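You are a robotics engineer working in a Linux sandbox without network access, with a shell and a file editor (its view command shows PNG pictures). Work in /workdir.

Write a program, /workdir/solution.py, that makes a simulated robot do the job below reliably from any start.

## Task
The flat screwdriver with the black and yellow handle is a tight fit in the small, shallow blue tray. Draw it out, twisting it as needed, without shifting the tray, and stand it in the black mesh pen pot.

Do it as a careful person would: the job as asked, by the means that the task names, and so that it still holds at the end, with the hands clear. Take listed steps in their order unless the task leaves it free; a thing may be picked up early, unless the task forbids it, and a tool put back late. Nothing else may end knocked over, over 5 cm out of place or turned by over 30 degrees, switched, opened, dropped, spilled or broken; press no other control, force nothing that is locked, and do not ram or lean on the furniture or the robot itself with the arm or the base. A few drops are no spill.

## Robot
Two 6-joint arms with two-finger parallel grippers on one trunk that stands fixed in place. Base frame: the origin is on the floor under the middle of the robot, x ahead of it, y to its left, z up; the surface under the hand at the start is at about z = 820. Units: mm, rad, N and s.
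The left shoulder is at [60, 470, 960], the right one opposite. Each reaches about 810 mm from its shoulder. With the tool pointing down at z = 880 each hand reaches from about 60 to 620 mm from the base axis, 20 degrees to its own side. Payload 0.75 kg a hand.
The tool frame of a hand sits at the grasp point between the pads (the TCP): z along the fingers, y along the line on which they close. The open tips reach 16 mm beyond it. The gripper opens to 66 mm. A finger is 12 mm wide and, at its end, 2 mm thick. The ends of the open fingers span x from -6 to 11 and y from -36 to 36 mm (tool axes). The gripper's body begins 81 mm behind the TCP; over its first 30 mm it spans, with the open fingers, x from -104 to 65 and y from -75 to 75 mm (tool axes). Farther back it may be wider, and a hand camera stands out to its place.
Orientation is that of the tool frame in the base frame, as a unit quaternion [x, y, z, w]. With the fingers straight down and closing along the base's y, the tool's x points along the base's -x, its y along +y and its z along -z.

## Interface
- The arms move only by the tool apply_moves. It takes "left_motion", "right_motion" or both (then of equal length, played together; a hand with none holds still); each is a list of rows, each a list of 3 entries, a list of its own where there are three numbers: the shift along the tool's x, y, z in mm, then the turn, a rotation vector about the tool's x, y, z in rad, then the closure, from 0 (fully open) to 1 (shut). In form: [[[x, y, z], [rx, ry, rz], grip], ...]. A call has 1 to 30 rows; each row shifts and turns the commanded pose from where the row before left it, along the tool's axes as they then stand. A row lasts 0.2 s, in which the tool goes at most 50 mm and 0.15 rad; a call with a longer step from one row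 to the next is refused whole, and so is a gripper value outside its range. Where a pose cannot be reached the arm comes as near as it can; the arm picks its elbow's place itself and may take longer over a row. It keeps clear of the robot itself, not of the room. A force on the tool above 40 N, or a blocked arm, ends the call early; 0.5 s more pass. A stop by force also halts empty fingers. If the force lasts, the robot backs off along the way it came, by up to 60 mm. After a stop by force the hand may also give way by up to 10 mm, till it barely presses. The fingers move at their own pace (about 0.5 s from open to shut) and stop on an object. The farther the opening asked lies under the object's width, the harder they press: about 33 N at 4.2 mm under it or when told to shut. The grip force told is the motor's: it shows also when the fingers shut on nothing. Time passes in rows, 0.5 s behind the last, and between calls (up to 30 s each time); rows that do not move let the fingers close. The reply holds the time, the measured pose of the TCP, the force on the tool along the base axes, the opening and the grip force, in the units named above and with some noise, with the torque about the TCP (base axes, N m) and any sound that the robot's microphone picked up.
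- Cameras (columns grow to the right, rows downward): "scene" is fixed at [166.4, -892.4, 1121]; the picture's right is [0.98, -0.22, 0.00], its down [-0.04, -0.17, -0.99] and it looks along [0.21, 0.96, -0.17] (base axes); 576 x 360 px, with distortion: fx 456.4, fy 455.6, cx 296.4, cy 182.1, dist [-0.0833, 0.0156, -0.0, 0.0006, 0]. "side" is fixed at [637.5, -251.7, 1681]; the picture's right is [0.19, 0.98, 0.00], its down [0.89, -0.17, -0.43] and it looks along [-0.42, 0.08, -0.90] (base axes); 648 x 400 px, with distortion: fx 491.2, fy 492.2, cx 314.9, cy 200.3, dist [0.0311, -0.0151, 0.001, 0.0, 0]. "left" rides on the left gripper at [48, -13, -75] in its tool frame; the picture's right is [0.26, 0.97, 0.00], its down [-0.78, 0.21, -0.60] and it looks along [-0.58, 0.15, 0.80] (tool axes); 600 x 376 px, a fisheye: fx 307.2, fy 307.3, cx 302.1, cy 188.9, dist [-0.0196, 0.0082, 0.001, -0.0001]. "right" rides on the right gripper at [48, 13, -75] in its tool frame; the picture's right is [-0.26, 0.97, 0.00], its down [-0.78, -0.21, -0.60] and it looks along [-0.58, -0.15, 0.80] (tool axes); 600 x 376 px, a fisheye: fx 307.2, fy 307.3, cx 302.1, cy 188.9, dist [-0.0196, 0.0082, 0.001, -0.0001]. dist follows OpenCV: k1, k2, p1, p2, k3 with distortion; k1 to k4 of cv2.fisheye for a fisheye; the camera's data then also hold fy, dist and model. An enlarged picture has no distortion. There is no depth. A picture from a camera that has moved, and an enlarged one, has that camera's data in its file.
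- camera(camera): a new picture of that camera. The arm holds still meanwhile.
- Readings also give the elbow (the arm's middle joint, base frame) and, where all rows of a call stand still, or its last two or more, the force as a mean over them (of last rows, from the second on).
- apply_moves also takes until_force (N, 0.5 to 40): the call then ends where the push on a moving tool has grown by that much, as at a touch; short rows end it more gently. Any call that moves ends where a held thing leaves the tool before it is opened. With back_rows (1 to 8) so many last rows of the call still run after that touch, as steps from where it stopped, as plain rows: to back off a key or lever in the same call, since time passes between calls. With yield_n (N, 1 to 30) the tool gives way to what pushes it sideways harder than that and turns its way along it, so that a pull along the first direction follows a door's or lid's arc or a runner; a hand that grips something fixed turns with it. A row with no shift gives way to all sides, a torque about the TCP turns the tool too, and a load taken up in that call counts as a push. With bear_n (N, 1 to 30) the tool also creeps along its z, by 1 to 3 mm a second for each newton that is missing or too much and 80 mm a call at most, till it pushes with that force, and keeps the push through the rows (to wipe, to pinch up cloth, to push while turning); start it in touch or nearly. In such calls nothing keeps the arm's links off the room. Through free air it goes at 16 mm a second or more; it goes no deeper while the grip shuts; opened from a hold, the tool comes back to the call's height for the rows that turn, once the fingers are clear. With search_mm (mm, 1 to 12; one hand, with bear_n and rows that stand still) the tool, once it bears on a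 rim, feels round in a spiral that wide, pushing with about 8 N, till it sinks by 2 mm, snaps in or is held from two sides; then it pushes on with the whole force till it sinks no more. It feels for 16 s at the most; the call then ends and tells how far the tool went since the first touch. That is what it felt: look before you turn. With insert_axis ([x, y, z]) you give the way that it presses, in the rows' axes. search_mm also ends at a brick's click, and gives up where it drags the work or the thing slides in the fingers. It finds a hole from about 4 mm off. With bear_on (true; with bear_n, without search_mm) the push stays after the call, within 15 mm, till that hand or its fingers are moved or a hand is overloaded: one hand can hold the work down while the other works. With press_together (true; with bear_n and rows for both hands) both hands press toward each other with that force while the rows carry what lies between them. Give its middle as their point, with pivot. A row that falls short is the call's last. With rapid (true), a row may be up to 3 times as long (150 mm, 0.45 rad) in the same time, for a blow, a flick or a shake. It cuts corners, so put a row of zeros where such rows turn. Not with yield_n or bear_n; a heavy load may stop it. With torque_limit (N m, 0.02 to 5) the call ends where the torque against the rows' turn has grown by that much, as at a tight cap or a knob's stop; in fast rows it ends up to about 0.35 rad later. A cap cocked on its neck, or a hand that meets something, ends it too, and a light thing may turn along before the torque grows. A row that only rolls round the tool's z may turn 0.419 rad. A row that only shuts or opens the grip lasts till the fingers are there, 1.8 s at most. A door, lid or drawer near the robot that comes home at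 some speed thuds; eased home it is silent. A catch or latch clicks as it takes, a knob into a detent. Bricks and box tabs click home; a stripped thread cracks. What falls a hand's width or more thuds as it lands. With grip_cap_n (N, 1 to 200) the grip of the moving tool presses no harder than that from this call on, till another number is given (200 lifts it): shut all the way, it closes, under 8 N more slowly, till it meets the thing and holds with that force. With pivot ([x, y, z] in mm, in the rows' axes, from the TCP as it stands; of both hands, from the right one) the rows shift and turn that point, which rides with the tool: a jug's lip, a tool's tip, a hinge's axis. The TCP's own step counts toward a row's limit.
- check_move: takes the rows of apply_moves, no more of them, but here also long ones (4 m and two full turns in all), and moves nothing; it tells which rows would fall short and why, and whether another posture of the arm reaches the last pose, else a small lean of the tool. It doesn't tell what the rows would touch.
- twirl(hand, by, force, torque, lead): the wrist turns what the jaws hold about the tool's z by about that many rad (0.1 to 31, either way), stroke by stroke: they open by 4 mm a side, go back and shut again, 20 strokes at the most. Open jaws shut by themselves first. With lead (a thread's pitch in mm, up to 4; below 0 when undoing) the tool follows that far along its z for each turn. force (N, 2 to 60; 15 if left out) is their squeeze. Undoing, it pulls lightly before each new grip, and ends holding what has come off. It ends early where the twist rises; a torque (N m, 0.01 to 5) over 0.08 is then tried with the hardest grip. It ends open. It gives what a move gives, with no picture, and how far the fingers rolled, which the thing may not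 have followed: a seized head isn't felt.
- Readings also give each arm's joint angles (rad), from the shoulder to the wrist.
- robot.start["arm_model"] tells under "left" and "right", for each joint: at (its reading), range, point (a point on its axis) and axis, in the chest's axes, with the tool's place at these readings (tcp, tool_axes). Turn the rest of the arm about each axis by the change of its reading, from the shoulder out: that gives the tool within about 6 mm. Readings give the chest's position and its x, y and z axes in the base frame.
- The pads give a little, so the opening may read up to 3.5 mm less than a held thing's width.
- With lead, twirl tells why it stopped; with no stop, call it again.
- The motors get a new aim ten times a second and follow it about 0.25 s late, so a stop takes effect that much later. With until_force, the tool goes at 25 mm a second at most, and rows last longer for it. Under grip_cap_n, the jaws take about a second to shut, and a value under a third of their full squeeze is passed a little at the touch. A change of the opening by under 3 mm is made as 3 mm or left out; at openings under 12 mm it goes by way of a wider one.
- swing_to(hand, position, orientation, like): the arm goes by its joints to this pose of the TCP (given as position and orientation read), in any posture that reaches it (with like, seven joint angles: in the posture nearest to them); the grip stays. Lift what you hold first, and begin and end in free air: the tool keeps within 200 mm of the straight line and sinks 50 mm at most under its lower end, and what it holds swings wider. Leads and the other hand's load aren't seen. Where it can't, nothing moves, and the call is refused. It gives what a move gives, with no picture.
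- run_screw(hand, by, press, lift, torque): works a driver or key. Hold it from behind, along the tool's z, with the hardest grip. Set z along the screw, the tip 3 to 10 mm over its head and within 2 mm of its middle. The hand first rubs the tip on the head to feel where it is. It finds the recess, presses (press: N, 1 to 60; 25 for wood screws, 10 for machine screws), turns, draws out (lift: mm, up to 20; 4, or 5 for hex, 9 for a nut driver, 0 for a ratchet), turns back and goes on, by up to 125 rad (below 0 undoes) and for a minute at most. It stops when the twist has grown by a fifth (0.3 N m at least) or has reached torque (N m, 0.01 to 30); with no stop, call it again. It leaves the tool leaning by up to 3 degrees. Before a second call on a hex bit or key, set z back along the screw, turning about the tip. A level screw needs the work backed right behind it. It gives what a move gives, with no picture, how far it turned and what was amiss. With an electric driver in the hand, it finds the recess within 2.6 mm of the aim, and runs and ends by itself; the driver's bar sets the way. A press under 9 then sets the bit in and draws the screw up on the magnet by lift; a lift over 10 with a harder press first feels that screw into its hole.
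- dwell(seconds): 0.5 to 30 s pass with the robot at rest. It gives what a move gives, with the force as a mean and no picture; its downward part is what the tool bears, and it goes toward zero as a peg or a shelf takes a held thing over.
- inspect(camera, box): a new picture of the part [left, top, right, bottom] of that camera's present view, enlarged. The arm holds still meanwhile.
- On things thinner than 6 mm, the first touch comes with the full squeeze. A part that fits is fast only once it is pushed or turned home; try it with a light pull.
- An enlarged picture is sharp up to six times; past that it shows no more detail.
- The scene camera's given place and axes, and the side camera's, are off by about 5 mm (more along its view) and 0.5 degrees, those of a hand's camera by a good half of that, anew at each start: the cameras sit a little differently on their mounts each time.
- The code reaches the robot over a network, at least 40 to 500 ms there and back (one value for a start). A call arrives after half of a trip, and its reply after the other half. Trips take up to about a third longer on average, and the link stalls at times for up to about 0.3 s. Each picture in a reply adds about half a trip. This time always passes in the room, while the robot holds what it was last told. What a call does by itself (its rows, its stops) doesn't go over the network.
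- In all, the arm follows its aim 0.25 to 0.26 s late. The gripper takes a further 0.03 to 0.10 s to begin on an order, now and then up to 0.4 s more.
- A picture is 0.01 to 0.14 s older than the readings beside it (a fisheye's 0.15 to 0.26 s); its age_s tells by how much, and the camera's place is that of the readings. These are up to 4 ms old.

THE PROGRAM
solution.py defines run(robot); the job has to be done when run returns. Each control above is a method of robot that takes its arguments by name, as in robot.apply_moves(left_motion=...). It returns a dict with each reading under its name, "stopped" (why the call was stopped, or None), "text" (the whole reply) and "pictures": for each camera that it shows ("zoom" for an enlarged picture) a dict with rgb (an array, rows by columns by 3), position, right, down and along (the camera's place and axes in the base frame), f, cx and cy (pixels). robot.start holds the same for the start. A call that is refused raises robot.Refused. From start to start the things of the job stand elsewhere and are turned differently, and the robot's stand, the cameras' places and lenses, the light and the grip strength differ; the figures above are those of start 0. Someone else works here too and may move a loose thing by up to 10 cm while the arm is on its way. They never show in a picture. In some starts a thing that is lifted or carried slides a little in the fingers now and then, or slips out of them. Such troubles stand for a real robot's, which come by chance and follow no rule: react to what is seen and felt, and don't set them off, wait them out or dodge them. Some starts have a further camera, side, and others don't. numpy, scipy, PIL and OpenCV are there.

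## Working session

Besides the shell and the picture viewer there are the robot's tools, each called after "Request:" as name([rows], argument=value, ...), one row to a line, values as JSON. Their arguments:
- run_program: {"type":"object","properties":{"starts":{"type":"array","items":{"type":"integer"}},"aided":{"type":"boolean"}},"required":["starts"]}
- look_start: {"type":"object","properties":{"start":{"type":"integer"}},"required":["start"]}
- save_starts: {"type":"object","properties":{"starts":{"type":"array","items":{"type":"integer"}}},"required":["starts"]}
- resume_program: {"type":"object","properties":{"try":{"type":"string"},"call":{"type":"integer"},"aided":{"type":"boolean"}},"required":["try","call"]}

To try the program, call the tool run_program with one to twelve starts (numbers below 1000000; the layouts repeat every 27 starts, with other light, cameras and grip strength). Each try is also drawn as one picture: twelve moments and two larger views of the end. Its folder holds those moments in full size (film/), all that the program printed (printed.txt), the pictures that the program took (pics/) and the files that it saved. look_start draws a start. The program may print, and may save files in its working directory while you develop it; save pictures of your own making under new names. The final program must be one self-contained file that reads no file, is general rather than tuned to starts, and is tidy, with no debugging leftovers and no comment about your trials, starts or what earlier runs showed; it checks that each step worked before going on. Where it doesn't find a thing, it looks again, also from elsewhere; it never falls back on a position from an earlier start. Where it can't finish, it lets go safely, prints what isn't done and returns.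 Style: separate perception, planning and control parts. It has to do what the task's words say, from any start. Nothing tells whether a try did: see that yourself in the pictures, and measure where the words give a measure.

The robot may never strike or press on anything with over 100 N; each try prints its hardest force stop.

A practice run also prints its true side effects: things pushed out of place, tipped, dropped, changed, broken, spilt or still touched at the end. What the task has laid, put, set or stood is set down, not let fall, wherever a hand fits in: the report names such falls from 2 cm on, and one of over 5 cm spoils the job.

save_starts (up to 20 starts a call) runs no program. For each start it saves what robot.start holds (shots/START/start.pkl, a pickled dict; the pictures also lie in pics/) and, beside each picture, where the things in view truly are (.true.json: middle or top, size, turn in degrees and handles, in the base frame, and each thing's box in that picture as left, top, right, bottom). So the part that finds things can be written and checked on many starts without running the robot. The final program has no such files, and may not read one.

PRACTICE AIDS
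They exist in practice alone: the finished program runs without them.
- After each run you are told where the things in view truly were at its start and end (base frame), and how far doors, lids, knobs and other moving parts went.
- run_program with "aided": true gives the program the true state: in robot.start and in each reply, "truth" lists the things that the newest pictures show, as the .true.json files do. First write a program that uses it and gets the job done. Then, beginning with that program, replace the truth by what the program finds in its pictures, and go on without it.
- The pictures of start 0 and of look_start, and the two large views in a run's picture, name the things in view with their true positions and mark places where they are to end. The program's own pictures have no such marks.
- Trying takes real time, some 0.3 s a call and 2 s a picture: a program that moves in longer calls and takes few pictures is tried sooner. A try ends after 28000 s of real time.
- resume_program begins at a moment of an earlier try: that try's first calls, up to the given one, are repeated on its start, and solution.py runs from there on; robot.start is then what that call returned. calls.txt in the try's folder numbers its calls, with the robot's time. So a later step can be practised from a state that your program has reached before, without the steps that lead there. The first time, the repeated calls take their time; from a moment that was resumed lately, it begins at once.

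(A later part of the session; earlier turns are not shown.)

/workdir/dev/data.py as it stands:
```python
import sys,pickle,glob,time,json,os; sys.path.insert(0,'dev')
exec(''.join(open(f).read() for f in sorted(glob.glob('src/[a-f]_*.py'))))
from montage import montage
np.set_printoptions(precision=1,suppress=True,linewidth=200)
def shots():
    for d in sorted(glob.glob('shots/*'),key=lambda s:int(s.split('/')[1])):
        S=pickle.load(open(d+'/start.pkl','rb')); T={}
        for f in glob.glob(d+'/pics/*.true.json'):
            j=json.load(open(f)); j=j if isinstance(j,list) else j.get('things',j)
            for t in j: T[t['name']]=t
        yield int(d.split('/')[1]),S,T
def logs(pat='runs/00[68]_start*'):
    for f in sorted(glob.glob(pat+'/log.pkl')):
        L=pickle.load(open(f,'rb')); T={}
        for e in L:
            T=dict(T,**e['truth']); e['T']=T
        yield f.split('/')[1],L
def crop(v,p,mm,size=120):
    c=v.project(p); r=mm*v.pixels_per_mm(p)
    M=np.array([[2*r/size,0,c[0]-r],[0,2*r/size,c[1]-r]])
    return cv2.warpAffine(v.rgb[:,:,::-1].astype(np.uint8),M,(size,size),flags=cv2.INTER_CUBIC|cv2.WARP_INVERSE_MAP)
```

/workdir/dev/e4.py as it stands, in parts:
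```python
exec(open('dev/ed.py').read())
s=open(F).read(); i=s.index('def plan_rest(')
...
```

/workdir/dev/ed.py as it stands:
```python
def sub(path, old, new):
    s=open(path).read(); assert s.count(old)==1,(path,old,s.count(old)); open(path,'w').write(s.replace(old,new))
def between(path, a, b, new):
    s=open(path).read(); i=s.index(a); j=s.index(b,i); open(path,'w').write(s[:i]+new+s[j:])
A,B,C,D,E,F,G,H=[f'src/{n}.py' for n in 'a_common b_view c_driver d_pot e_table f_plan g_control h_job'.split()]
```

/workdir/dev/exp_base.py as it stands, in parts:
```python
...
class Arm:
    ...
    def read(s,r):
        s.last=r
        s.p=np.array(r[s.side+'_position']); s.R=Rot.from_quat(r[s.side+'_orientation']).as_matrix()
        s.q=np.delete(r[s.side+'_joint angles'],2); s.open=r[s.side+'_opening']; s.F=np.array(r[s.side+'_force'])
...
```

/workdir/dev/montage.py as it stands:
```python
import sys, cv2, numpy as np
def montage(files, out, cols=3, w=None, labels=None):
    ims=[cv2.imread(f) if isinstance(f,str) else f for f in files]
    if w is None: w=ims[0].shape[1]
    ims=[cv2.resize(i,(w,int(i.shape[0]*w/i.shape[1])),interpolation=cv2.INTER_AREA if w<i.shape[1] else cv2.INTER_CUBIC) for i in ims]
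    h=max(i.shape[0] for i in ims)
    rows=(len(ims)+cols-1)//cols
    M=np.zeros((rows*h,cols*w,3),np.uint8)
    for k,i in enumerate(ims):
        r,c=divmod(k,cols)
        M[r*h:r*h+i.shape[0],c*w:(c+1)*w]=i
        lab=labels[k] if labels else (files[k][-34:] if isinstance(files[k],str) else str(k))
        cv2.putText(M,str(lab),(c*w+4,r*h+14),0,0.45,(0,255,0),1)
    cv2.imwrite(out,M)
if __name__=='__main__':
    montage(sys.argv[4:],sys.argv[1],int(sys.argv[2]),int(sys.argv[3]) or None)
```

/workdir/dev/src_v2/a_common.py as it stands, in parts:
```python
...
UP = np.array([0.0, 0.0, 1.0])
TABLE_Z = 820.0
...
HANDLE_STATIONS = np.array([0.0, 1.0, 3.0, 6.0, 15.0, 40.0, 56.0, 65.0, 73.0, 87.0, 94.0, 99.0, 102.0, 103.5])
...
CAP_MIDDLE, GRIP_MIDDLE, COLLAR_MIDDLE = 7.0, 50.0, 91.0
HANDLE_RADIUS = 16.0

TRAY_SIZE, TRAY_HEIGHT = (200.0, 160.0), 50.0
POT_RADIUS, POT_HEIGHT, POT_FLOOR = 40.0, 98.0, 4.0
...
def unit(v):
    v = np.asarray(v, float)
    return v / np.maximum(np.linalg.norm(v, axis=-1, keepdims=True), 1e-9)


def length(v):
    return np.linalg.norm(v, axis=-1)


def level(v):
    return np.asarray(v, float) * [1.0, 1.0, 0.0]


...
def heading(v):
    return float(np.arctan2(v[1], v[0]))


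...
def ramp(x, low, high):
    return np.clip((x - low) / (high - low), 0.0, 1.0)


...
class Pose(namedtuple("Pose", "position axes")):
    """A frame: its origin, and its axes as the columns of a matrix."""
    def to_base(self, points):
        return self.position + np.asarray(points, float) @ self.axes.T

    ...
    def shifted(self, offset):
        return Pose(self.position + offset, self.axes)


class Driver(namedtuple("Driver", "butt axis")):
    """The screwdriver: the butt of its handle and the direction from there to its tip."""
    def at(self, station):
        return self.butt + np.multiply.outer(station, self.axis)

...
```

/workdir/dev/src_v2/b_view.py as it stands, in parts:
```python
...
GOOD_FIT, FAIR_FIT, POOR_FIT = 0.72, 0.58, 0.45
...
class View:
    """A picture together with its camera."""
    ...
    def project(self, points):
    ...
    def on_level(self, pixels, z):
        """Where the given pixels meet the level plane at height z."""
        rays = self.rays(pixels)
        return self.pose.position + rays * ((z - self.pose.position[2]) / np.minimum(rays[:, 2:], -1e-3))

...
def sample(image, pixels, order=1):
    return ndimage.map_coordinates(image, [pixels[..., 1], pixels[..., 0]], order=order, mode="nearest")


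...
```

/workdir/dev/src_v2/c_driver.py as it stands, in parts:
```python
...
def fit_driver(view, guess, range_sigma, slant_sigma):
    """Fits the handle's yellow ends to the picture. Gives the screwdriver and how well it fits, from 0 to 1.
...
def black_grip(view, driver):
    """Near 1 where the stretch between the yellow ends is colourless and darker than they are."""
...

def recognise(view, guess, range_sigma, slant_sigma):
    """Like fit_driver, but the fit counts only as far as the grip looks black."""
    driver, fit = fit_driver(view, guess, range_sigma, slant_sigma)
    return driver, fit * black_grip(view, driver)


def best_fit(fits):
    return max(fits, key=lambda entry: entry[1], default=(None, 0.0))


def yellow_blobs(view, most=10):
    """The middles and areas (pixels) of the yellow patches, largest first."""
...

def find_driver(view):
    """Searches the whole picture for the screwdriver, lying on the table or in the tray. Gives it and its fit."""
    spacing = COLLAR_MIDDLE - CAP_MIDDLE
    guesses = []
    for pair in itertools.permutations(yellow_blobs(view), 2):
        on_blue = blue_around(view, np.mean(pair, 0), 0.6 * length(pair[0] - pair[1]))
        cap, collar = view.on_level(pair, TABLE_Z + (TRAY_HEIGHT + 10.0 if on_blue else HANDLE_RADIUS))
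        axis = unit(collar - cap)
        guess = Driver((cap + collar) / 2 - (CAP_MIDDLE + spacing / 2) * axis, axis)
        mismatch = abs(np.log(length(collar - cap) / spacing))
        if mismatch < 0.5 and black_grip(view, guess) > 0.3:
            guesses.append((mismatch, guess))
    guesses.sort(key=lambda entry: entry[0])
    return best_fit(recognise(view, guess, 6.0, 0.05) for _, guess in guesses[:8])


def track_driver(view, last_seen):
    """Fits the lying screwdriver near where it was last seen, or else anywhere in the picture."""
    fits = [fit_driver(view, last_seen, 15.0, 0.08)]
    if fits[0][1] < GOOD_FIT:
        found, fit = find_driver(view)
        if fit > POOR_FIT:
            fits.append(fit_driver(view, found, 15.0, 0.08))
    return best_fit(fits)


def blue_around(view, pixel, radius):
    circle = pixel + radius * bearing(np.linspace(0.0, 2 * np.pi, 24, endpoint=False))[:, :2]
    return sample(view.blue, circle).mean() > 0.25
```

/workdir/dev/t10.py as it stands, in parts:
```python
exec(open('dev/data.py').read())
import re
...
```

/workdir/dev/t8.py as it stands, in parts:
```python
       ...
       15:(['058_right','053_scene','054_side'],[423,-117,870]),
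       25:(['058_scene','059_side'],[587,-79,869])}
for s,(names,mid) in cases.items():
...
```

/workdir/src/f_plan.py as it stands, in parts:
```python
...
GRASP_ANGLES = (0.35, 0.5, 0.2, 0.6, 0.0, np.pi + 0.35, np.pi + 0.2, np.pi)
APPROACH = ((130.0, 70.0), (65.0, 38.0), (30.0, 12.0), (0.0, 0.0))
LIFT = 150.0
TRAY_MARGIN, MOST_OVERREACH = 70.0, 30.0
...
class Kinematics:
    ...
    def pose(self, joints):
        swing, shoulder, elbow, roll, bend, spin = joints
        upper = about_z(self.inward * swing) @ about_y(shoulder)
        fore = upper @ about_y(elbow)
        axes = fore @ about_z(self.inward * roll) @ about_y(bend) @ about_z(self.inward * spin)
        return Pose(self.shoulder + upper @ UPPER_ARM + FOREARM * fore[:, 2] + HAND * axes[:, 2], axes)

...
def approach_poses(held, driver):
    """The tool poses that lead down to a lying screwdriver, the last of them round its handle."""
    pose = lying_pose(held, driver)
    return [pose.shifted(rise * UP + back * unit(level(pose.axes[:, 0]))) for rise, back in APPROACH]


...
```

Request:
run_program(starts=[1,10,15,5,11,21])

```text
start 1: the program ran to its end; ended at 265 s after 203 calls; force stops 0; side effects: none; picture: runs/018_start1/film.png
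truly, at the start (base frame, mm): flat screwdriver middle [443.0, -217.0, 880.0], turned 35.0 degrees; desk pen pot top [341.0, 37.0, 824.0], turned 38.0 degrees; parts tray middle [450.0, -220.0, 845.0], turned 0.0 degrees; pen pot middle [341.0, 37.0, 869.0], turned 38.0 degrees; tape roll middle [560.0, -80.0, 844.0], turned 0.0 degrees; film roll middle [540.0, -480.0, 990.0], turned 0.0 degrees; tea box middle [720.0, 100.0, 855.0], turned 70.0 degrees; soap box middle [650.0, 300.0, 850.0], turned 80.0 degrees
truly, at the end (base frame, mm): flat screwdriver middle [372.0, 42.0, 922.0], turned -173.0 degrees; desk pen pot top [341.0, 40.0, 824.0], turned 36.0 degrees; parts tray middle [452.0, -225.0, 845.0], turned 0.0 degrees; film roll middle [540.0, -480.0, 990.0], turned 0.0 degrees; pen pot middle [341.0, 40.0, 869.0], turned 36.0 degrees
Setback: injected drop.
Done: the screwdriver stands in the pen pot.

start 10: the program ran to its end; ended at 304 s after 198 calls; force stops 0; side effects: none; picture: runs/018_start10/film.png
truly, at the start (base frame, mm): flat screwdriver middle [493.0, -217.0, 880.0], turned 35.0 degrees; desk pen pot top [456.0, -46.0, 824.0], turned -104.0 degrees; parts tray middle [500.0, -220.0, 845.0], turned 0.0 degrees; pen pot middle [456.0, -46.0, 869.0], turned -104.0 degrees; film roll middle [590.0, -480.0, 990.0], turned 0.0 degrees; tape roll middle [610.0, -80.0, 844.0], turned 0.0 degrees
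truly, at the end (base frame, mm): flat screwdriver middle [430.0, -207.0, 863.0], turned 151.0 degrees; desk pen pot top [456.0, -46.0, 824.0], turned -104.0 degrees; parts tray middle [499.0, -220.0, 845.0], turned 0.0 degrees; film roll middle [590.0, -480.0, 990.0], turned 0.0 degrees
Setback: injected drop.
Setback: the screwdriver is not where it was.
Setback: the screwdriver is not where it was.
Setback: the screwdriver is not where it was.
Setback: the screwdriver is not where it was.
Not done: the screwdriver does not stand in the pen pot.

start 15: the program ran to its end; ended at 239 s after 176 calls; force stops 0; side effects: none; picture: runs/018_start15/film.png
truly, at the start (base frame, mm): flat screwdriver middle [493.0, -167.0, 880.0], turned 35.0 degrees; desk pen pot top [425.0, -11.0, 824.0], turned -39.0 degrees; parts tray middle [500.0, -170.0, 845.0], turned 0.0 degrees; pen pot middle [425.0, -11.0, 869.0], turned -39.0 degrees; tape roll middle [610.0, -30.0, 844.0], turned 0.0 degrees; film roll middle [590.0, -430.0, 990.0], turned 0.0 degrees
truly, at the end (base frame, mm): flat screwdriver middle [458.0, 2.0, 917.0], turned -149.0 degrees; desk pen pot top [424.0, -12.0, 824.0], turned -39.0 degrees; parts tray middle [498.0, -170.0, 845.0], turned 0.0 degrees; film roll middle [590.0, -430.0, 990.0], turned 0.0 degrees
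Setback: injected drop.
Done: the screwdriver stands in the pen pot.

start 5: the program ran to its end; ended at 253 s after 162 calls; force stops 0; side effects: none; picture: runs/018_start5/film.png
truly, at the start (base frame, mm): flat screwdriver middle [493.0, -117.0, 880.0], turned 35.0 degrees; desk pen pot top [419.0, 321.0, 824.0], turned -135.0 degrees; parts tray middle [500.0, -120.0, 845.0], turned 0.0 degrees; pen pot middle [419.0, 321.0, 869.0], turned -135.0 degrees; tape roll middle [610.0, 20.0, 844.0], turned 0.0 degrees; film roll middle [590.0, -380.0, 990.0], turned 0.0 degrees; soap box middle [700.0, 400.0, 850.0], turned 80.0 degrees
truly, at the end (base frame, mm): flat screwdriver middle [549.0, 104.0, 832.0], turned 169.0 degrees; desk pen pot top [409.0, 340.0, 824.0], turned -121.0 degrees; parts tray middle [500.0, -120.0, 845.0], turned 0.0 degrees; pen pot middle [409.0, 340.0, 869.0], turned -121.0 degrees; film roll middle [590.0, -380.0, 990.0], turned 0.0 degrees
Setback: injected drop.
Setback: the screwdriver is not where it was.
Setback: the screwdriver is not where it was.
Setback: the screwdriver is not where it was.
Setback: the screwdriver is not where it was.
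Not done: the screwdriver does not stand in the pen pot.

start 11: the program ran to its end; ended at 211 s after 154 calls; force stops 0; side effects: desk pen pot was pushed out of place; picture: runs/018_start11/film.png
truly, at the start (base frame, mm): flat screwdriver middle [543.0, -117.0, 880.0], turned 35.0 degrees; desk pen pot top [534.0, 301.0, 824.0], turned 142.0 degrees; parts tray middle [550.0, -120.0, 845.0], turned 0.0 degrees; pen pot middle [534.0, 301.0, 869.0], turned 142.0 degrees; soap box middle [600.0, -760.0, 850.0], turned 5.0 degrees; tea box middle [630.0, -900.0, 855.0], turned -20.0 degrees; tape roll middle [660.0, 20.0, 844.0], turned 0.0 degrees; film roll middle [638.0, -380.0, 990.0], turned 2.0 degrees; soap box middle [750.0, 400.0, 850.0], turned 80.0 degrees
truly, at the end (base frame, mm): flat screwdriver middle [703.0, 131.0, 835.0], turned -140.0 degrees; desk pen pot top [523.0, 325.0, 824.0], turned 102.0 degrees; parts tray middle [550.0, -120.0, 845.0], turned 0.0 degrees; pen pot middle [523.0, 325.0, 869.0], turned 102.0 degrees; film roll middle [638.0, -380.0, 990.0], turned 2.0 degrees
Setback: injected drop.
Setback: the screwdriver lies out of reach.
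Setback: the screwdriver lies out of reach.
Setback: the screwdriver lies out of reach.
Setback: the screwdriver lies out of reach.
Not done: the screwdriver does not stand in the pen pot.

start 21: the program ran to its end; ended at 280 s after 172 calls; force stops 0; side effects: desk pen pot was pushed out of place; picture: runs/018_start21/film.png
truly, at the start (base frame, mm): flat screwdriver middle [493.0, -217.0, 880.0], turned 35.0 degrees; desk pen pot top [407.0, 213.0, 824.0], turned -94.0 degrees; parts tray middle [500.0, -220.0, 845.0], turned 0.0 degrees; pen pot middle [407.0, 213.0, 869.0], turned -94.0 degrees; soap box middle [550.0, -860.0, 850.0], turned 5.0 degrees; film roll middle [589.0, -484.0, 990.0], turned 3.0 degrees; tape roll middle [610.0, -80.0, 844.0], turned 0.0 degrees; tea box middle [580.0, -1000.0, 855.0], turned -20.0 degrees; soap box middle [700.0, 300.0, 850.0], turned 80.0 degrees
truly, at the end (base frame, mm): flat screwdriver middle [420.0, 213.0, 922.0], turned 179.0 degrees; desk pen pot top [389.0, 210.0, 824.0], turned -58.0 degrees; parts tray middle [500.0, -220.0, 845.0], turned 0.0 degrees; pen pot middle [389.0, 210.0, 869.0], turned -58.0 degrees; film roll middle [589.0, -484.0, 990.0], turned 3.0 degrees
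Setback: injected drop.
Done: the screwdriver stands in the pen pot.
```

```bash
cd /workdir && for s in 5 10 11 21; do echo "--- $s"; grep -nE "FAULT|find_pot|fit_pot" runs/018_start$s/trace.txt | cut -c1-100 | head -8; done; for s in 5 10; do echo "--- $s"; awk '/FAULT/{f=1} f' runs/018_start$s/trace.txt | awk '/== survey/{g=1} g' | cut -c1-170 | head -36; done
```

```text
--- 5
9:  find_pot [417.2 316.  820. ]
50:  find_pot [417.1 316.  820. ]
106:FAULT drop carry [ 434.5  230.5 1092.2]
118:  find_pot [406.3 335.1 820. ]
137:  find_pot [406.3 335.  820. ]
156:  find_pot [406.3 335.  820. ]
175:  find_pot [406.3 335.1 820. ]
--- 10
10:  find_pot [450.4 -33.8 820. ]
44:FAULT drop carry [ 480.6 -173.9 1074. ]
89:  find_pot [450.2 -36.  820. ]
133:  find_pot [450.5 -35.1 820. ]
188:  find_pot [450.8 -35.5 820. ]
229:  find_pot [451.  -36.3 820. ]
--- 11
10:  find_pot [530.2 303.4 820. ]
78:  find_pot [529.8 304.5 820. ]
136:FAULT drop carry [ 511.   217.4 1077.1]
147:  find_pot [521.6 322.6 820. ]
158:  find_pot [521.6 322.6 820. ]
169:  find_pot [521.7 322.6 820. ]
180:  find_pot [521.6 322.6 820. ]
--- 21
10:  find_pot [403.4 209.5 820. ]
51:  find_pot [403.6 208.1 820. ]
125:FAULT drop carry [ 432.7  164.  1079.6]
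137:  find_pot [397.5 223.5 820. ]
182:  fit_pot [396.1 209.5 820. ] 0.8
188:  fit_pot [395.8 207.2 820. ] 0.78
193:  fit_pot [393.8 206.4 820. ] 0.8
198:  fit_pot [391.9 205.2 820. ] 0.86
--- 5
== survey []
  travel r [ 230.9 -317.7 1161.7] [ 42.3 -22.   92.3  -0.6 108.7   1.2] dq [ 1.  -0.7  0.2 -0.6 -0.5  1.2]
  look 22 r [ 1.   0.  -1.5] [ 48.4  13.8 -75. ]
  travel l [ 212.6  299.3 1163.5] [ 48.1 -21.9  91.9   0.1 109.    0.2] dq [-0.2 -0.6 -0.2  0.1 -0.2  0.2]
  travel l [ 232.9  317.6 1156.7] [ 41.1 -21.1  92.6   0.4 109.   -0.8] dq [-0.2  0.2  0.5  0.4 -0.2 -0.8]
  look 23 l [1.  2.  1.3] [ 48.1 -12.9 -75. ]
  find_driver (array([580.4,  74.9, 831.3]), array([-176.6,    0.6])) 0.48
  find_driver (array([608.6,  83.4, 839. ]), array([-7.5,  3. ])) 0.73
  find_pot [406.3 335.1 820. ]
  find_tray [ 488. -124.  820.]
  edge 240.0
== pick ['', '']
  travel r [ 290.5 -446.3 1158.5] [  4.9 -20.7  91.9   1.2 109.4  -1. ] dq [-0.8  0.6 -0.2  1.2  0.2 -1. ]
  travel l [542.5  89.5 972.6] [ 45.3  34.   64.6 -27.9  53.5  48.8] dq [ 0.3  0.5 -0.6 -0.4  0.1  0.1]
  look 24 l [1.  2.  1.5] [ 47.6 -12.9 -74.9]
  fit (array([614.5,  82.6, 837.6]), array([ 0.2, -0.8])) 0.0
  find_driver None 0.0
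!! pick the screwdriver is not where it was
== recover []
== survey []
  travel r [ 230.7 -321.6 1160.7] [ 42.2 -21.9  92.5  -1.4 109.5   0.8] dq [ 1.  -0.6  0.4 -1.4  0.3  0.8]
  look 25 r [ 1.   0.  -1.5] [ 48.5  13.5 -74.6]
  travel l [ 217.5  309.6 1164. ] [ 45.8 -22.9  92.7  -0.3 108.7   0.6] dq [ 0.5 -1.7  0.6 -0.3 -0.5  0.6]
  travel l [ 235.2  318.3 1158.4] [ 41.  -20.9  92.1  -0.1 109.1   0.1] dq [-0.2  0.4  0.  -0.1 -0.1  0.1]
  look 26 l [1.  2.  1.5] [ 48.1 -12.8 -75.1]
  find_driver (array([584. ,  77.3, 829.2]), array([-175.7,    0.3])) 0.47
  find_driver (array([607.7,  84.3, 839.4]), array([-7.8,  3. ])) 0.76
  find_pot [406.3 335.  820. ]
  find_tray [ 488. -124.  820.]
  edge 240.0
== pick ['', '']
  travel r [ 294.  -446.6 1158.3] [  4.6 -20.3  91.7   1.3 108.8  -0.9] dq [-1.1  1.  -0.4  1.3 -0.4 -0.9]
  travel l [541.3  91.8 969.6] [ 45.1  33.6  65.7 -27.8  53.   48.3] dq [ 0.2  0.5 -0.1 -0.5 -0.1  0. ]
  look 27 l [1.  2.  1.4] [ 47.9 -12.7 -74.9]
  fit (array([603.9,  86.5, 844.3]), array([-4.3, -0.3])) 0.26
  find_driver None 0.0
--- 10
== survey []
  travel r [ 233.7 -317.6 1160.5] [ 40.5 -21.1  91.8   0.9 109.2  -0.9] dq [-0.7  0.2 -0.3  0.9  0.  -0.9]
  look 15 r [-2.  -2.   0.3] [ 48.1  13.5 -74.5]
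  travel l [ 236.1  317.8 1158.1] [ 39.9 -20.5  91.9   1.2 109.3  -1.1] dq [-1.4  0.8 -0.2  1.2  0.1 -1.1]
  look 16 l [ 4.  -3.  -1.4] [ 48.3 -12.7 -74.9]
  find_driver (array([ 471.7, -224.9,  864.9]), array([-26.1, -16.7])) 0.59
  find_driver None 0.0
== follow_hint ['']
  find_driver (array([ 471.7, -224.9,  864.9]), array([-26.1, -16.7])) 0.59
  find_driver None 0.0
  find_driver (array([ 508. , -240.8,  875. ]), array([154.2,  10.2])) 0.84
  find_driver (array([ 473. , -228.6,  857.4]), array([150.9,  16.6])) 0.73
  travel r [ 265.9 -367.5 1160.1] [ 26.5 -21.3  92.1  -0.1 109.2   0.1] dq [-0.5 -0.   0.  -0.1  0.   0.1]
  look 17 r [-2.  -2.   0.3] [ 48.5  13.4 -74.5]
  find_driver (array([ 472.4, -227.3,  866.1]), array([-26.3, -16.5])) 0.59
  find_pot [450.2 -36.  820. ]
  find_tray [ 500. -212.  820.]
  edge 236.0
== pick ['', '']
  travel l [ 290.3  451.1 1159.2] [  4.5 -21.1  92.1   0.2 109.1  -0.5] dq [-1.2  0.2  0.   0.2 -0.1 -0.5]
  travel r [ 412.1 -191.6  998. ] [39.9 17.1 79.  -3.6 82.4 66.1] dq [ 0.9  0.6 -0.7 -0.3  0.1  0.4]
  look 18 r [-2.  -1.9  0.3] [ 48.4  12.8 -74.6]
  fit (array([ 479.2, -227.6,  852.2]), array([-27.6, -18.7])) 0.66
  find_driver (array([ 479. , -223.3,  870.3]), array([-23.6,  -8.2])) 0.05
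  glide r [ 420.8 -197.   985. ] err [0.8 1.  2.6] tool [-0.3  1.3 -2.6] rot [-0.9  0.1 -0.2] lag [-1.5 -0.6  4.6]
  look 19 r [-2.  -1.9  0.3] [ 49.1  13.3 -74.4]
  fit (array([ 480.1, -227.7,  851.8]), array([-27.3, -18.9])) 0.64
  find_driver (array([ 479. , -224.4,  869.8]), array([-25.3,  -9.6])) 0.07
  glide r [ 450.  -212.2  919.6] err [-1.1 -3.  -3.3] tool [-0.3 -3.2  3.4] rot [ 0.5 -0.   0.2] lag [0.8 2.1 6. ]
  glide r [ 450.  -212.2  919.6] err [ 1.2  2.  -0. ] tool [-0.1  2.3  0. ] rot [-0.  -0.4 -0.3] lag [ 0.5 -1.4  1.9]
  look 20 r [-2.  -1.9  0.3] [ 49.   13.  -74.4]
  fit (array([ 478.9, -229. ,  853.1]), array([-27. , -18.6])) 0.61
  find_driver (array([ 479.5, -225.6,  872.7]), array([-24.8,  -6.2])) 0.0
  glide r [ 471.9 -225.5  885.9] err [-2.3 -3.7 -1.1] tool [ 0.4 -4.4  1.1] rot [0.5 0.3 0.3] lag [0.8 1.7 5.6]
  glide r [ 471.9 -225.5  885.9] err [1.2 2.2 1.7] tool [-0.1  2.5 -1.7] rot [-0.4  0.  -0.2] lag [-0.5 -1.6  2.9]
  look 21 r [-2.  -1.9  0.3] [ 48.9  13.  -74.5]
```

View /workdir/runs/018_start21/film.png

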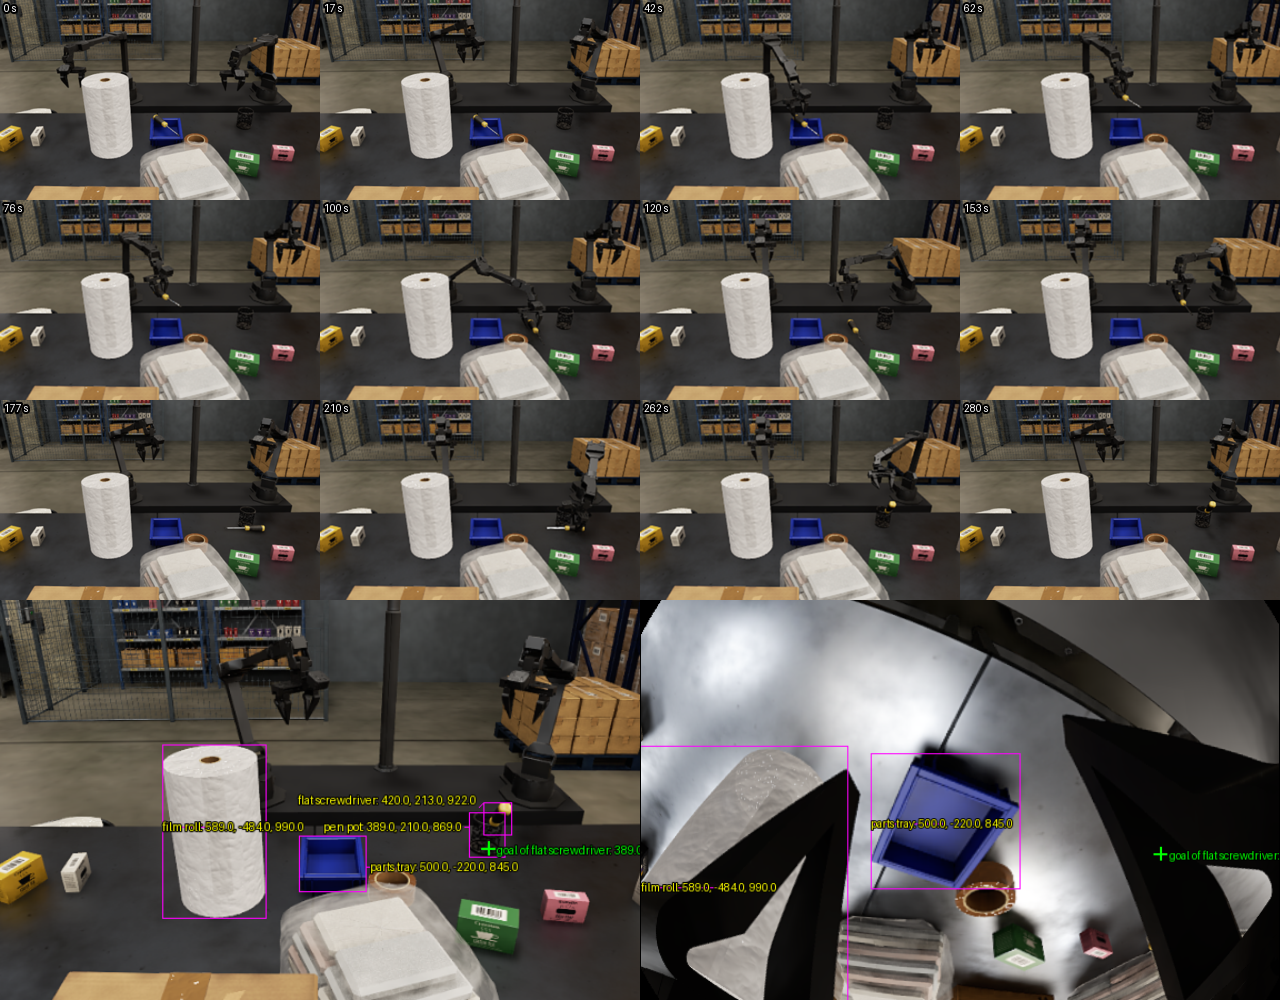

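```bash
cd /workdir && ls runs/018_start5/pics/*.png | xargs -n1 basename | tr '\n' ' '; echo; ls runs/018_start10/pics/*.png | xargs -n1 basename | tr '\n' ' '; grep -n "camera" runs/018_start5/calls.txt | tail -22 | cut -c1-80
```

```text
000_left.png 000_right.png 000_scene.png 000_side.png 005_right.png 009_left.png 010_scene.png 011_side.png 018_right.png 021_right.png 025_right.png 028_right.png 032_right.png 038_right.png 041_right.png 045_right.png 049_right.png 052_left.png 053_scene.png 054_side.png 059_right.png 063_right.png 088_left.png 091_left.png 095_left.png 098_left.png 102_left.png 105_left.png 109_left.png 112_left.png 120_right.png 126_left.png 127_scene.png 128_side.png 134_left.png 139_right.png 145_left.png 146_scene.png 147_side.png 153_left.png 158_right.png 163_left.png 164_scene.png 165_side.png 171_left.png 175_right.png 181_left.png 182_scene.png 183_side.png 189_left.png 
000_left.png 000_right.png 000_scene.png 000_side.png 005_right.png 010_left.png 011_scene.png 012_side.png 019_right.png 022_right.png 028_right.png 033_right.png 037_right.png 040_right.png 044_right.png 055_right.png 059_left.png 060_scene.png 061_side.png 065_right.png 068_left.png 069_scene.png 070_side.png 074_right.png 078_left.png 079_scene.png 080_side.png 084_right.png 087_left.png 088_scene.png 089_side.png 092_right.png 099_right.png 102_right.png 107_right.png 111_right.png 119_right.png 122_left.png 123_scene.png 124_side.png 127_right.png 131_left.png 134_right.png 138_left.png 141_right.png 147_right.png 150_right.png 154_right.png 157_right.png 164_right.png 167_left.png 168_scene.png 169_side.png 172_right.png 178_right.png 181_right.png 185_right.png 190_right.png 197_right.png 200_left.png 201_scene.png 202_side.png 205_right.png 211_right.png 214_right.png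 217_right.png 224_right.png 89:89 118.7 s camera
92:92 122.7 s camera
98:98 136.3 s camera
103:103 144.3 s camera
104:104 144.5 s camera
105:105 144.6 s camera
110:110 158.3 s camera
114:114 164.0 s camera
119:119 171.9 s camera
120:120 172.2 s camera
121:121 172.3 s camera
126:126 186.0 s camera
130:130 192.0 s camera
135:135 200.1 s camera
136:136 200.2 s camera
137:137 200.4 s camera
142:142 213.9 s camera
146:146 220.1 s camera
151:151 228.2 s camera
152:152 228.4 s camera
153:153 228.6 s camera
158:158 242.4 s camera
```

```bash
cd /workdir && p=runs/018_start5/pics; q=runs/018_start10/pics; python3 dev/montage.py dev/m1.png 2 0 $p/126_left.png $p/134_left.png $p/120_right.png $p/128_side.png $q/084_right.png $q/099_right.png
```

```text
(no output)
```

View /workdir/dev/m1.png

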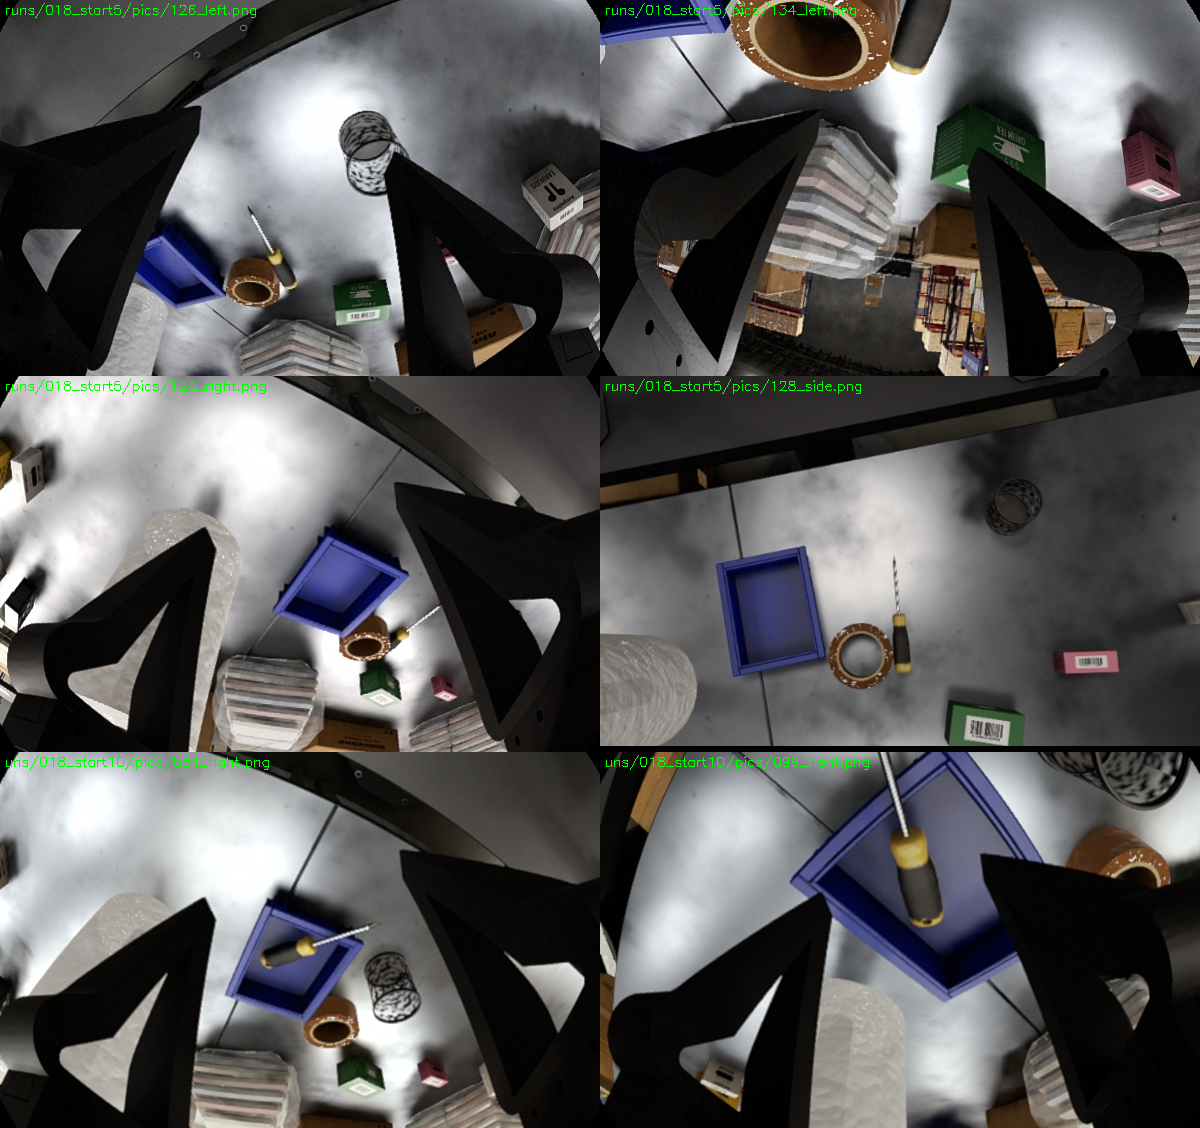

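```bash
cd /workdir && cat > dev/e5.py <<'EOF'
exec(open('dev/ed.py').read())
sub(F,'APPROACH = ((130.0, 70.0), (65.0, 38.0), (30.0, 12.0), (0.0, 0.0))\n',
      'APPROACH = ((26.0, 0.0, -145.0), (16.0, 0.0, -73.0), (2.0, 0.0, -32.0), (0.0, 0.0, 0.0))\n')
sub(F,'''    return [pose.shifted(rise * UP + back * unit(level(pose.axes[:, 0]))) for rise, back in APPROACH]
''','''    return [Pose(pose.to_base(offset), pose.axes) for offset in APPROACH]
''')
between(C,'def recognise(','def best_fit(','''def thin_line(view, driver, stations):
    """The contrast of the plainest thin line that runs close along the screwdriver's axis at the given stations."""
    side = unit(np.cross(driver.axis, driver.middle - view.pose.position))
    strips = driver.at(stations)[:, None] + np.outer(np.arange(-15.0, 15.1, 1.0), side)
    shade = sample(view.shade, view.project(strips))
    ridge = ndimage.maximum_filter1d(np.abs(2 * shade[:, 4:-4] - shade[:, :-8] - shade[:, 8:]), 5, axis=1)
    return np.percentile(ridge, 30, axis=0).max()


def recognise(view, guess, range_sigma, slant_sigma):
    """Like fit_driver, but the fit counts only as far as the grip looks black, and less if the blade shows at the butt."""
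    driver, fit = fit_driver(view, guess, range_sigma, slant_sigma)
    beyond = np.linspace(12.0, 85.0, 12)
    reversal = thin_line(view, driver, -beyond) - thin_line(view, driver, HANDLE_STATIONS[-1] + beyond)
    return driver, fit * black_grip(view, driver) * (1.0 - 0.4 * ramp(reversal, 0.1, 0.3))


''')
between(C,'def find_driver(view):','def track_driver(','''def driver_guesses(view, propped):
    """Places of the screwdriver that pairs of yellow patches suggest, the likeliest first. It lies level, on the
    table or across the tray, or else with its blade propped up."""
    spacing = COLLAR_MIDDLE - CAP_MIDDLE
    guesses = []
    for pair in itertools.permutations(yellow_blobs(view), 2):
        on_blue = blue_around(view, np.mean(pair, 0), 0.6 * length(pair[0] - pair[1]))
        rises = PROPPED_RISES if propped else [TRAY_HEIGHT + 10.0 if on_blue else HANDLE_RADIUS] * 2
        cap, collar = view.on_level(pair, TABLE_Z + np.c_[list(rises)])
        axis = unit(collar - cap)
        guess = Driver((cap + collar) / 2 - (CAP_MIDDLE + spacing / 2) * axis, axis)
        mismatch = abs(np.log(length(collar - cap) / spacing))
        if mismatch < 0.5 and black_grip(view, guess) > 0.3:
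            guesses.append((mismatch, guess))
    return [guess for _, guess in sorted(guesses, key=lambda entry: entry[0])[:8]]


def find_driver(view):
    """Searches the whole picture for the lying screwdriver. Gives it and its fit."""
    fits = [recognise(view, guess, 6.0, 0.05) for guess in driver_guesses(view, propped=False)]
    if best_fit(fits)[1] < GOOD_FIT:
        fits += [recognise(view, guess, 6.0, 0.05) for guess in driver_guesses(view, propped=True)]
    return best_fit(fits)


''')
sub(A,'HANDLE_RADIUS = 16.0\n','HANDLE_RADIUS = 16.0\nPROPPED_RISES = (19.0, 45.0)\n')
EOF
python3 dev/e5.py && cat > dev/t11.py <<'EOF'
exec(open('dev/data.py').read())
import re
def load(p):
    j=json.load(open(p+'.json')); j['rgb']=cv2.imread(p+'.png')[:,:,::-1]; return View(j)
def report(tag,v,mid,yaw):
    t=time.time(); d,f=find_driver(v); t=time.time()-t
    if d is None: print(tag,None); return
    b=np.linspace(12,85,12)
    err=(np.degrees(heading(d.axis))-yaw+180)%360-180
    print(tag,'fit %.2f'%f,'dyaw %4.0f'%err,'slant %3.0f'%np.degrees(np.arcsin(d.axis[2])),'dpos',d.at(107)-mid,'ahead %.2f behind %.2f'%(thin_line(v,d,103.5+b),thin_line(v,d,-b)),'%.1fs'%t, '<<<' if f>0.58 and abs(err)>20 else '')
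if sys.argv[1]=='drop':
  for run,names,mid,yaw in (('018_start5','126_left 120_right 128_side 127_scene 139_right 145_left',[549,104,832],169),
     ('018_start10','055_right 060_scene 061_side 065_right 074_right 084_right 092_right 099_right 102_right 107_right 111_right',[430,-207,863],151),
     ('016_start10','061_scene 062_side',[443,-202,867],165),('016_start15','058_right 054_side',[423,-117,870],151),('016_start25','059_side',[587,-79,869],134)):
    for n in names.split(): report(run+' '+n,load(f'runs/{run}/pics/{n}'),mid,yaw)
else:
  truth={n%27:T['flat screwdriver']['centre'] for n,S,T in shots() if 'flat screwdriver' in T}
  for d in sorted(glob.glob('runs/01[0-4]_start*')):
    n=int(d.split('start')[1])
    if n%27 not in truth: continue
    for p in sorted(glob.glob(d+'/pics/0[01]*.png')):
        k=int(os.path.basename(p)[:3])
        if 0<k<=13: report(d[5:]+' '+os.path.basename(p)[:-4],load(p[:-4]),truth[n%27],35)
EOF
python3 dev/t11.py drop; python3 dev/t11.py normal > dev/t.out; grep -c . dev/t.out; grep "<<<" dev/t.out; grep right dev/t.out | cut -c1-120
```

```text
018_start5 126_left fit 0.59 dyaw    2 slant  -3 dpos [  0.7 -16.6   1.9] ahead 1.24 behind 0.08 0.7s 
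018_start5 120_right fit 0.48 dyaw   15 slant   0 dpos [-25.  -32.4  -1.3] ahead 0.74 behind 0.39 0.7s 
018_start5 128_side fit 0.85 dyaw    3 slant -10 dpos [-2.3 -7.2 -7.2] ahead 0.63 behind 0.04 0.3s 
018_start5 127_scene fit 0.64 dyaw    1 slant  -2 dpos [-7.9 -5.5  2.8] ahead 1.46 behind 0.08 0.6s 
018_start5 139_right fit 0.47 dyaw   15 slant   0 dpos [-22.4 -31.9  -2.4] ahead 0.72 behind 0.36 0.4s 
018_start5 145_left fit 0.57 dyaw    2 slant  -3 dpos [  0.6 -16.    2. ] ahead 1.35 behind 0.07 0.8s 
018_start10 055_right fit 0.69 dyaw    3 slant  20 dpos [ 1.4 14.6 -0.1] ahead 1.85 behind 0.22 0.9s 
018_start10 060_scene fit 0.84 dyaw    3 slant  10 dpos [27.7 -9.4 22.2] ahead 2.24 behind 0.46 0.4s 
018_start10 061_side fit 0.74 dyaw   -0 slant  17 dpos [-4.5  5.4 12.3] ahead 1.34 behind 0.86 1.8s 
018_start10 065_right None
018_start10 074_right None
018_start10 084_right fit 0.69 dyaw    3 slant  20 dpos [ 2.7 15.1 -1.8] ahead 2.00 behind 0.18 0.9s 
018_start10 092_right fit 0.74 dyaw    3 slant  19 dpos [ 1.  14.7  0.9] ahead 0.24 behind 0.27 0.9s 
018_start10 099_right fit 0.64 dyaw    1 slant  17 dpos [ 2.7  4.2 -9.3] ahead 1.79 behind 0.21 0.9s 
018_start10 102_right fit 0.67 dyaw    1 slant  17 dpos [ 2.3  4.5 -8.4] ahead 1.91 behind 0.17 0.9s 
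018_start10 107_right fit 0.67 dyaw    2 slant  16 dpos [-0.2  2.5 -6.5] ahead 2.60 behind 0.30 0.9s 
018_start10 111_right fit 0.69 dyaw    2 slant  17 dpos [-2.3  2.7 -1.5] ahead 1.54 behind 0.51 0.8s 
016_start10 061_scene fit 0.82 dyaw    3 slant   8 dpos [ 23.5 -11.6  15.9] ahead 1.14 behind 0.09 0.4s 
016_start10 062_side fit 0.73 dyaw    3 slant  12 dpos [-7.8  0.1 -0.8] ahead 1.35 behind 0.04 1.5s 
016_start15 058_right None
016_start15 054_side fit 0.74 dyaw    3 slant  21 dpos [ 3.7 -2.4 11.7] ahead 1.28 behind 0.07 0.6s 
016_start25 059_side fit 0.75 dyaw   -4 slant  15 dpos [  6.7  -4.7 -30.2] ahead 1.85 behind 0.01 0.5s 
152
010_start0 005_right fit 0.88 dyaw    2 slant  -5 dpos [ 5.4 -1.3 -6.7] ahead 2.23 behind 0.05 0.3s 
010_start12 005_right fit 0.86 dyaw   -1 slant  -3 dpos [-1.8 17.3 -4.5] ahead 2.24 behind 0.02 0.4s 
011_start1 005_right fit 0.89 dyaw    5 slant  -8 dpos [-23.4   6.9 -16.5] ahead 2.26 behind 0.03 0.4s 
011_start14 003_right fit 0.88 dyaw    1 slant  -7 dpos [-12.1   0.2 -12.5] ahead 2.45 behind 0.05 0.3s 
011_start17 005_right fit 0.85 dyaw   -1 slant  -3 dpos [17.3 -0.1 -5.9] ahead 1.72 behind 0.14 0.3s 
011_start2 005_right fit 0.84 dyaw    1 slant  -5 dpos [ -4.6   4.1 -10.2] ahead 1.31 behind 0.14 0.3s 
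011_start4 005_right fit 0.87 dyaw    5 slant  -5 dpos [-25.1  27.9  -9.3] ahead 2.54 behind 0.03 0.4s 
011_start7 005_right fit 0.86 dyaw    1 slant  -5 dpos [-6.3  4.7 -7.5] ahead 1.74 behind 0.08 0.3s 
012_start10 005_right fit 0.85 dyaw    1 slant  -3 dpos [-3.4 14.3 -3.4] ahead 2.04 behind 0.02 0.5s 
012_start11 005_right fit 0.86 dyaw   -1 slant  -4 dpos [ 11.5 -11.7  -6.5] ahead 2.27 behind 0.19 0.4s 
012_start13 005_right fit 0.87 dyaw   -1 slant  -7 dpos [  0.1 -12.1 -10. ] ahead 2.32 behind 0.04 0.5s 
012_start15 003_right fit 0.87 dyaw   -1 slant -10 dpos [-17.1 -21.9 -20.6] ahead 2.04 behind 0.09 0.4s 
012_start16 005_right fit 0.88 dyaw    2 slant  -2 dpos [ 5.2 16.4 -1.8] ahead 2.22 behind 0.05 0.3s 
012_start19 003_right fit 0.86 dyaw    0 slant  -2 dpos [25.   8.8  0.1] ahead 1.58 behind 0.03 0.3s 
012_start21 005_right fit 0.87 dyaw    1 slant  -5 dpos [ 1.1 -5.8 -6.1] ahead 2.66 behind 0.05 0.4s 
012_start22 005_right fit 0.86 dyaw   -4 slant  -7 dpos [-13.6   0.8 -10.9] ahead 2.20 behind 0.03 0.3s 
012_start23 003_right fit 0.88 dyaw    1 slant  -7 dpos [-12.7  -6.5 -13.9] ahead 2.07 behind 0.05 0.3s 
012_start5 005_right fit 0.88 dyaw   -1 slant  -8 dpos [-18.6  -8.1 -15.1] ahead 2.67 behind 0.11 0.3s 
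012_start6 005_right fit 0.86 dyaw    0 slant  -5 dpos [ 1.8 -1.5 -5.3] ahead 1.91 behind 0.03 0.4s 
012_start9 005_right fit 0.86 dyaw   -5 slant  -4 dpos [ 11.1 -33.5  -2.3] ahead 2.08 behind 0.04 0.4s 
013_start1 005_right fit 0.88 dyaw    5 slant  -8 dpos [-23.6   6.9 -16.5] ahead 2.24 behind 0.03 0.4s 
013_start101 005_right fit 0.85 dyaw    0 slant  -3 dpos [-12.6  21.9  -5.6] ahead 2.03 behind 0.10 0.3s 
013_start24 005_right fit 0.87 dyaw   -2 slant  -8 dpos [ -9.8  -0.6 -13.2] ahead 1.79 behind 0.03 0.3s 
013_start25 005_right fit 0.89 dyaw    2 slant  -3 dpos [-4.2 23.4 -4.2] ahead 2.43 behind 0.07 0.3s 
013_start26 005_right fit 0.88 dyaw   -3 slant  -5 dpos [ 10.4 -14.7 -10.5] ahead 1.87 behind 0.06 0.3s 
013_start28 005_right fit 0.88 dyaw    6 slant  -7 dpos [-26.1   9.2 -10.7] ahead 1.92 behind 0.03 0.3s 
013_start29 005_right fit 0.86 dyaw    1 slant  -7 dpos [-10.8  -5.  -11. ] ahead 1.92 behind 0.14 0.4s 
013_start37 004_right fit 0.87 dyaw    1 slant  -4 dpos [-7.7  9.4 -5. ] ahead 1.86 behind 0.05 0.4s 
013_start40 003_right fit 0.87 dyaw   -1 slant  -6 dpos [  1.6 -13.  -10.8] ahead 1.71 behind 0.06 0.4s 
013_start41 005_right fit 0.87 dyaw    2 slant  -5 dpos [-12.9   5.4  -8.9] ahead 2.21 behind 0.08 0.3s 
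013_start43 005_right fit 0.89 dyaw    2 slant  -3 dpos [-1.1 15.8 -2.9] ahead 2.17 behind 0.06 0.4s 
013_start44 005_right fit 0.85 dyaw   -1 slant  -4 dpos [21.7 -7.  -5.2] ahead 2.01 behind 0.13 0.3s 
014_start32 005_right fit 0.85 dyaw   -1 slant  -8 dpos [-20.1  -8.3 -13.6] ahead 1.95 behind 0.10 0.3s 
014_start39 005_right fit 0.86 dyaw   -1 slant  -4 dpos [-7.7 12.3 -2.3] ahead 2.51 behind 0.03 0.3s 
014_start48 005_right fit 0.85 dyaw   -0 slant  -7 dpos [ -1.4  -6.1 -11.2] ahead 1.29 behind 0.02 0.3s 
014_start49 005_right fit 0.84 dyaw   -4 slant  -6 dpos [-13.8  -2.6 -10.3] ahead 1.13 behind 0.04 0.3s 
014_start66 005_right fit 0.87 dyaw   -1 slant  -3 dpos [ 0.5 12.4 -2.1] ahead 1.83 behind 0.03 0.2s 
014_start67 005_right fit 0.88 dyaw   -1 slant  -6 dpos [  5.1  -8.9 -10.7] ahead 1.73 behind 0.02 0.3s 
014_start68 005_right fit 0.87 dyaw    2 slant  -6 dpos [-8.2  7.  -9.8] ahead 1.40 behind 0.05 0.3s 
014_start71 005_right fit 0.87 dyaw   -1 slant  -4 dpos [16.3 -6.9 -5.5] ahead 1.68 behind 0.10 0.3s 
```

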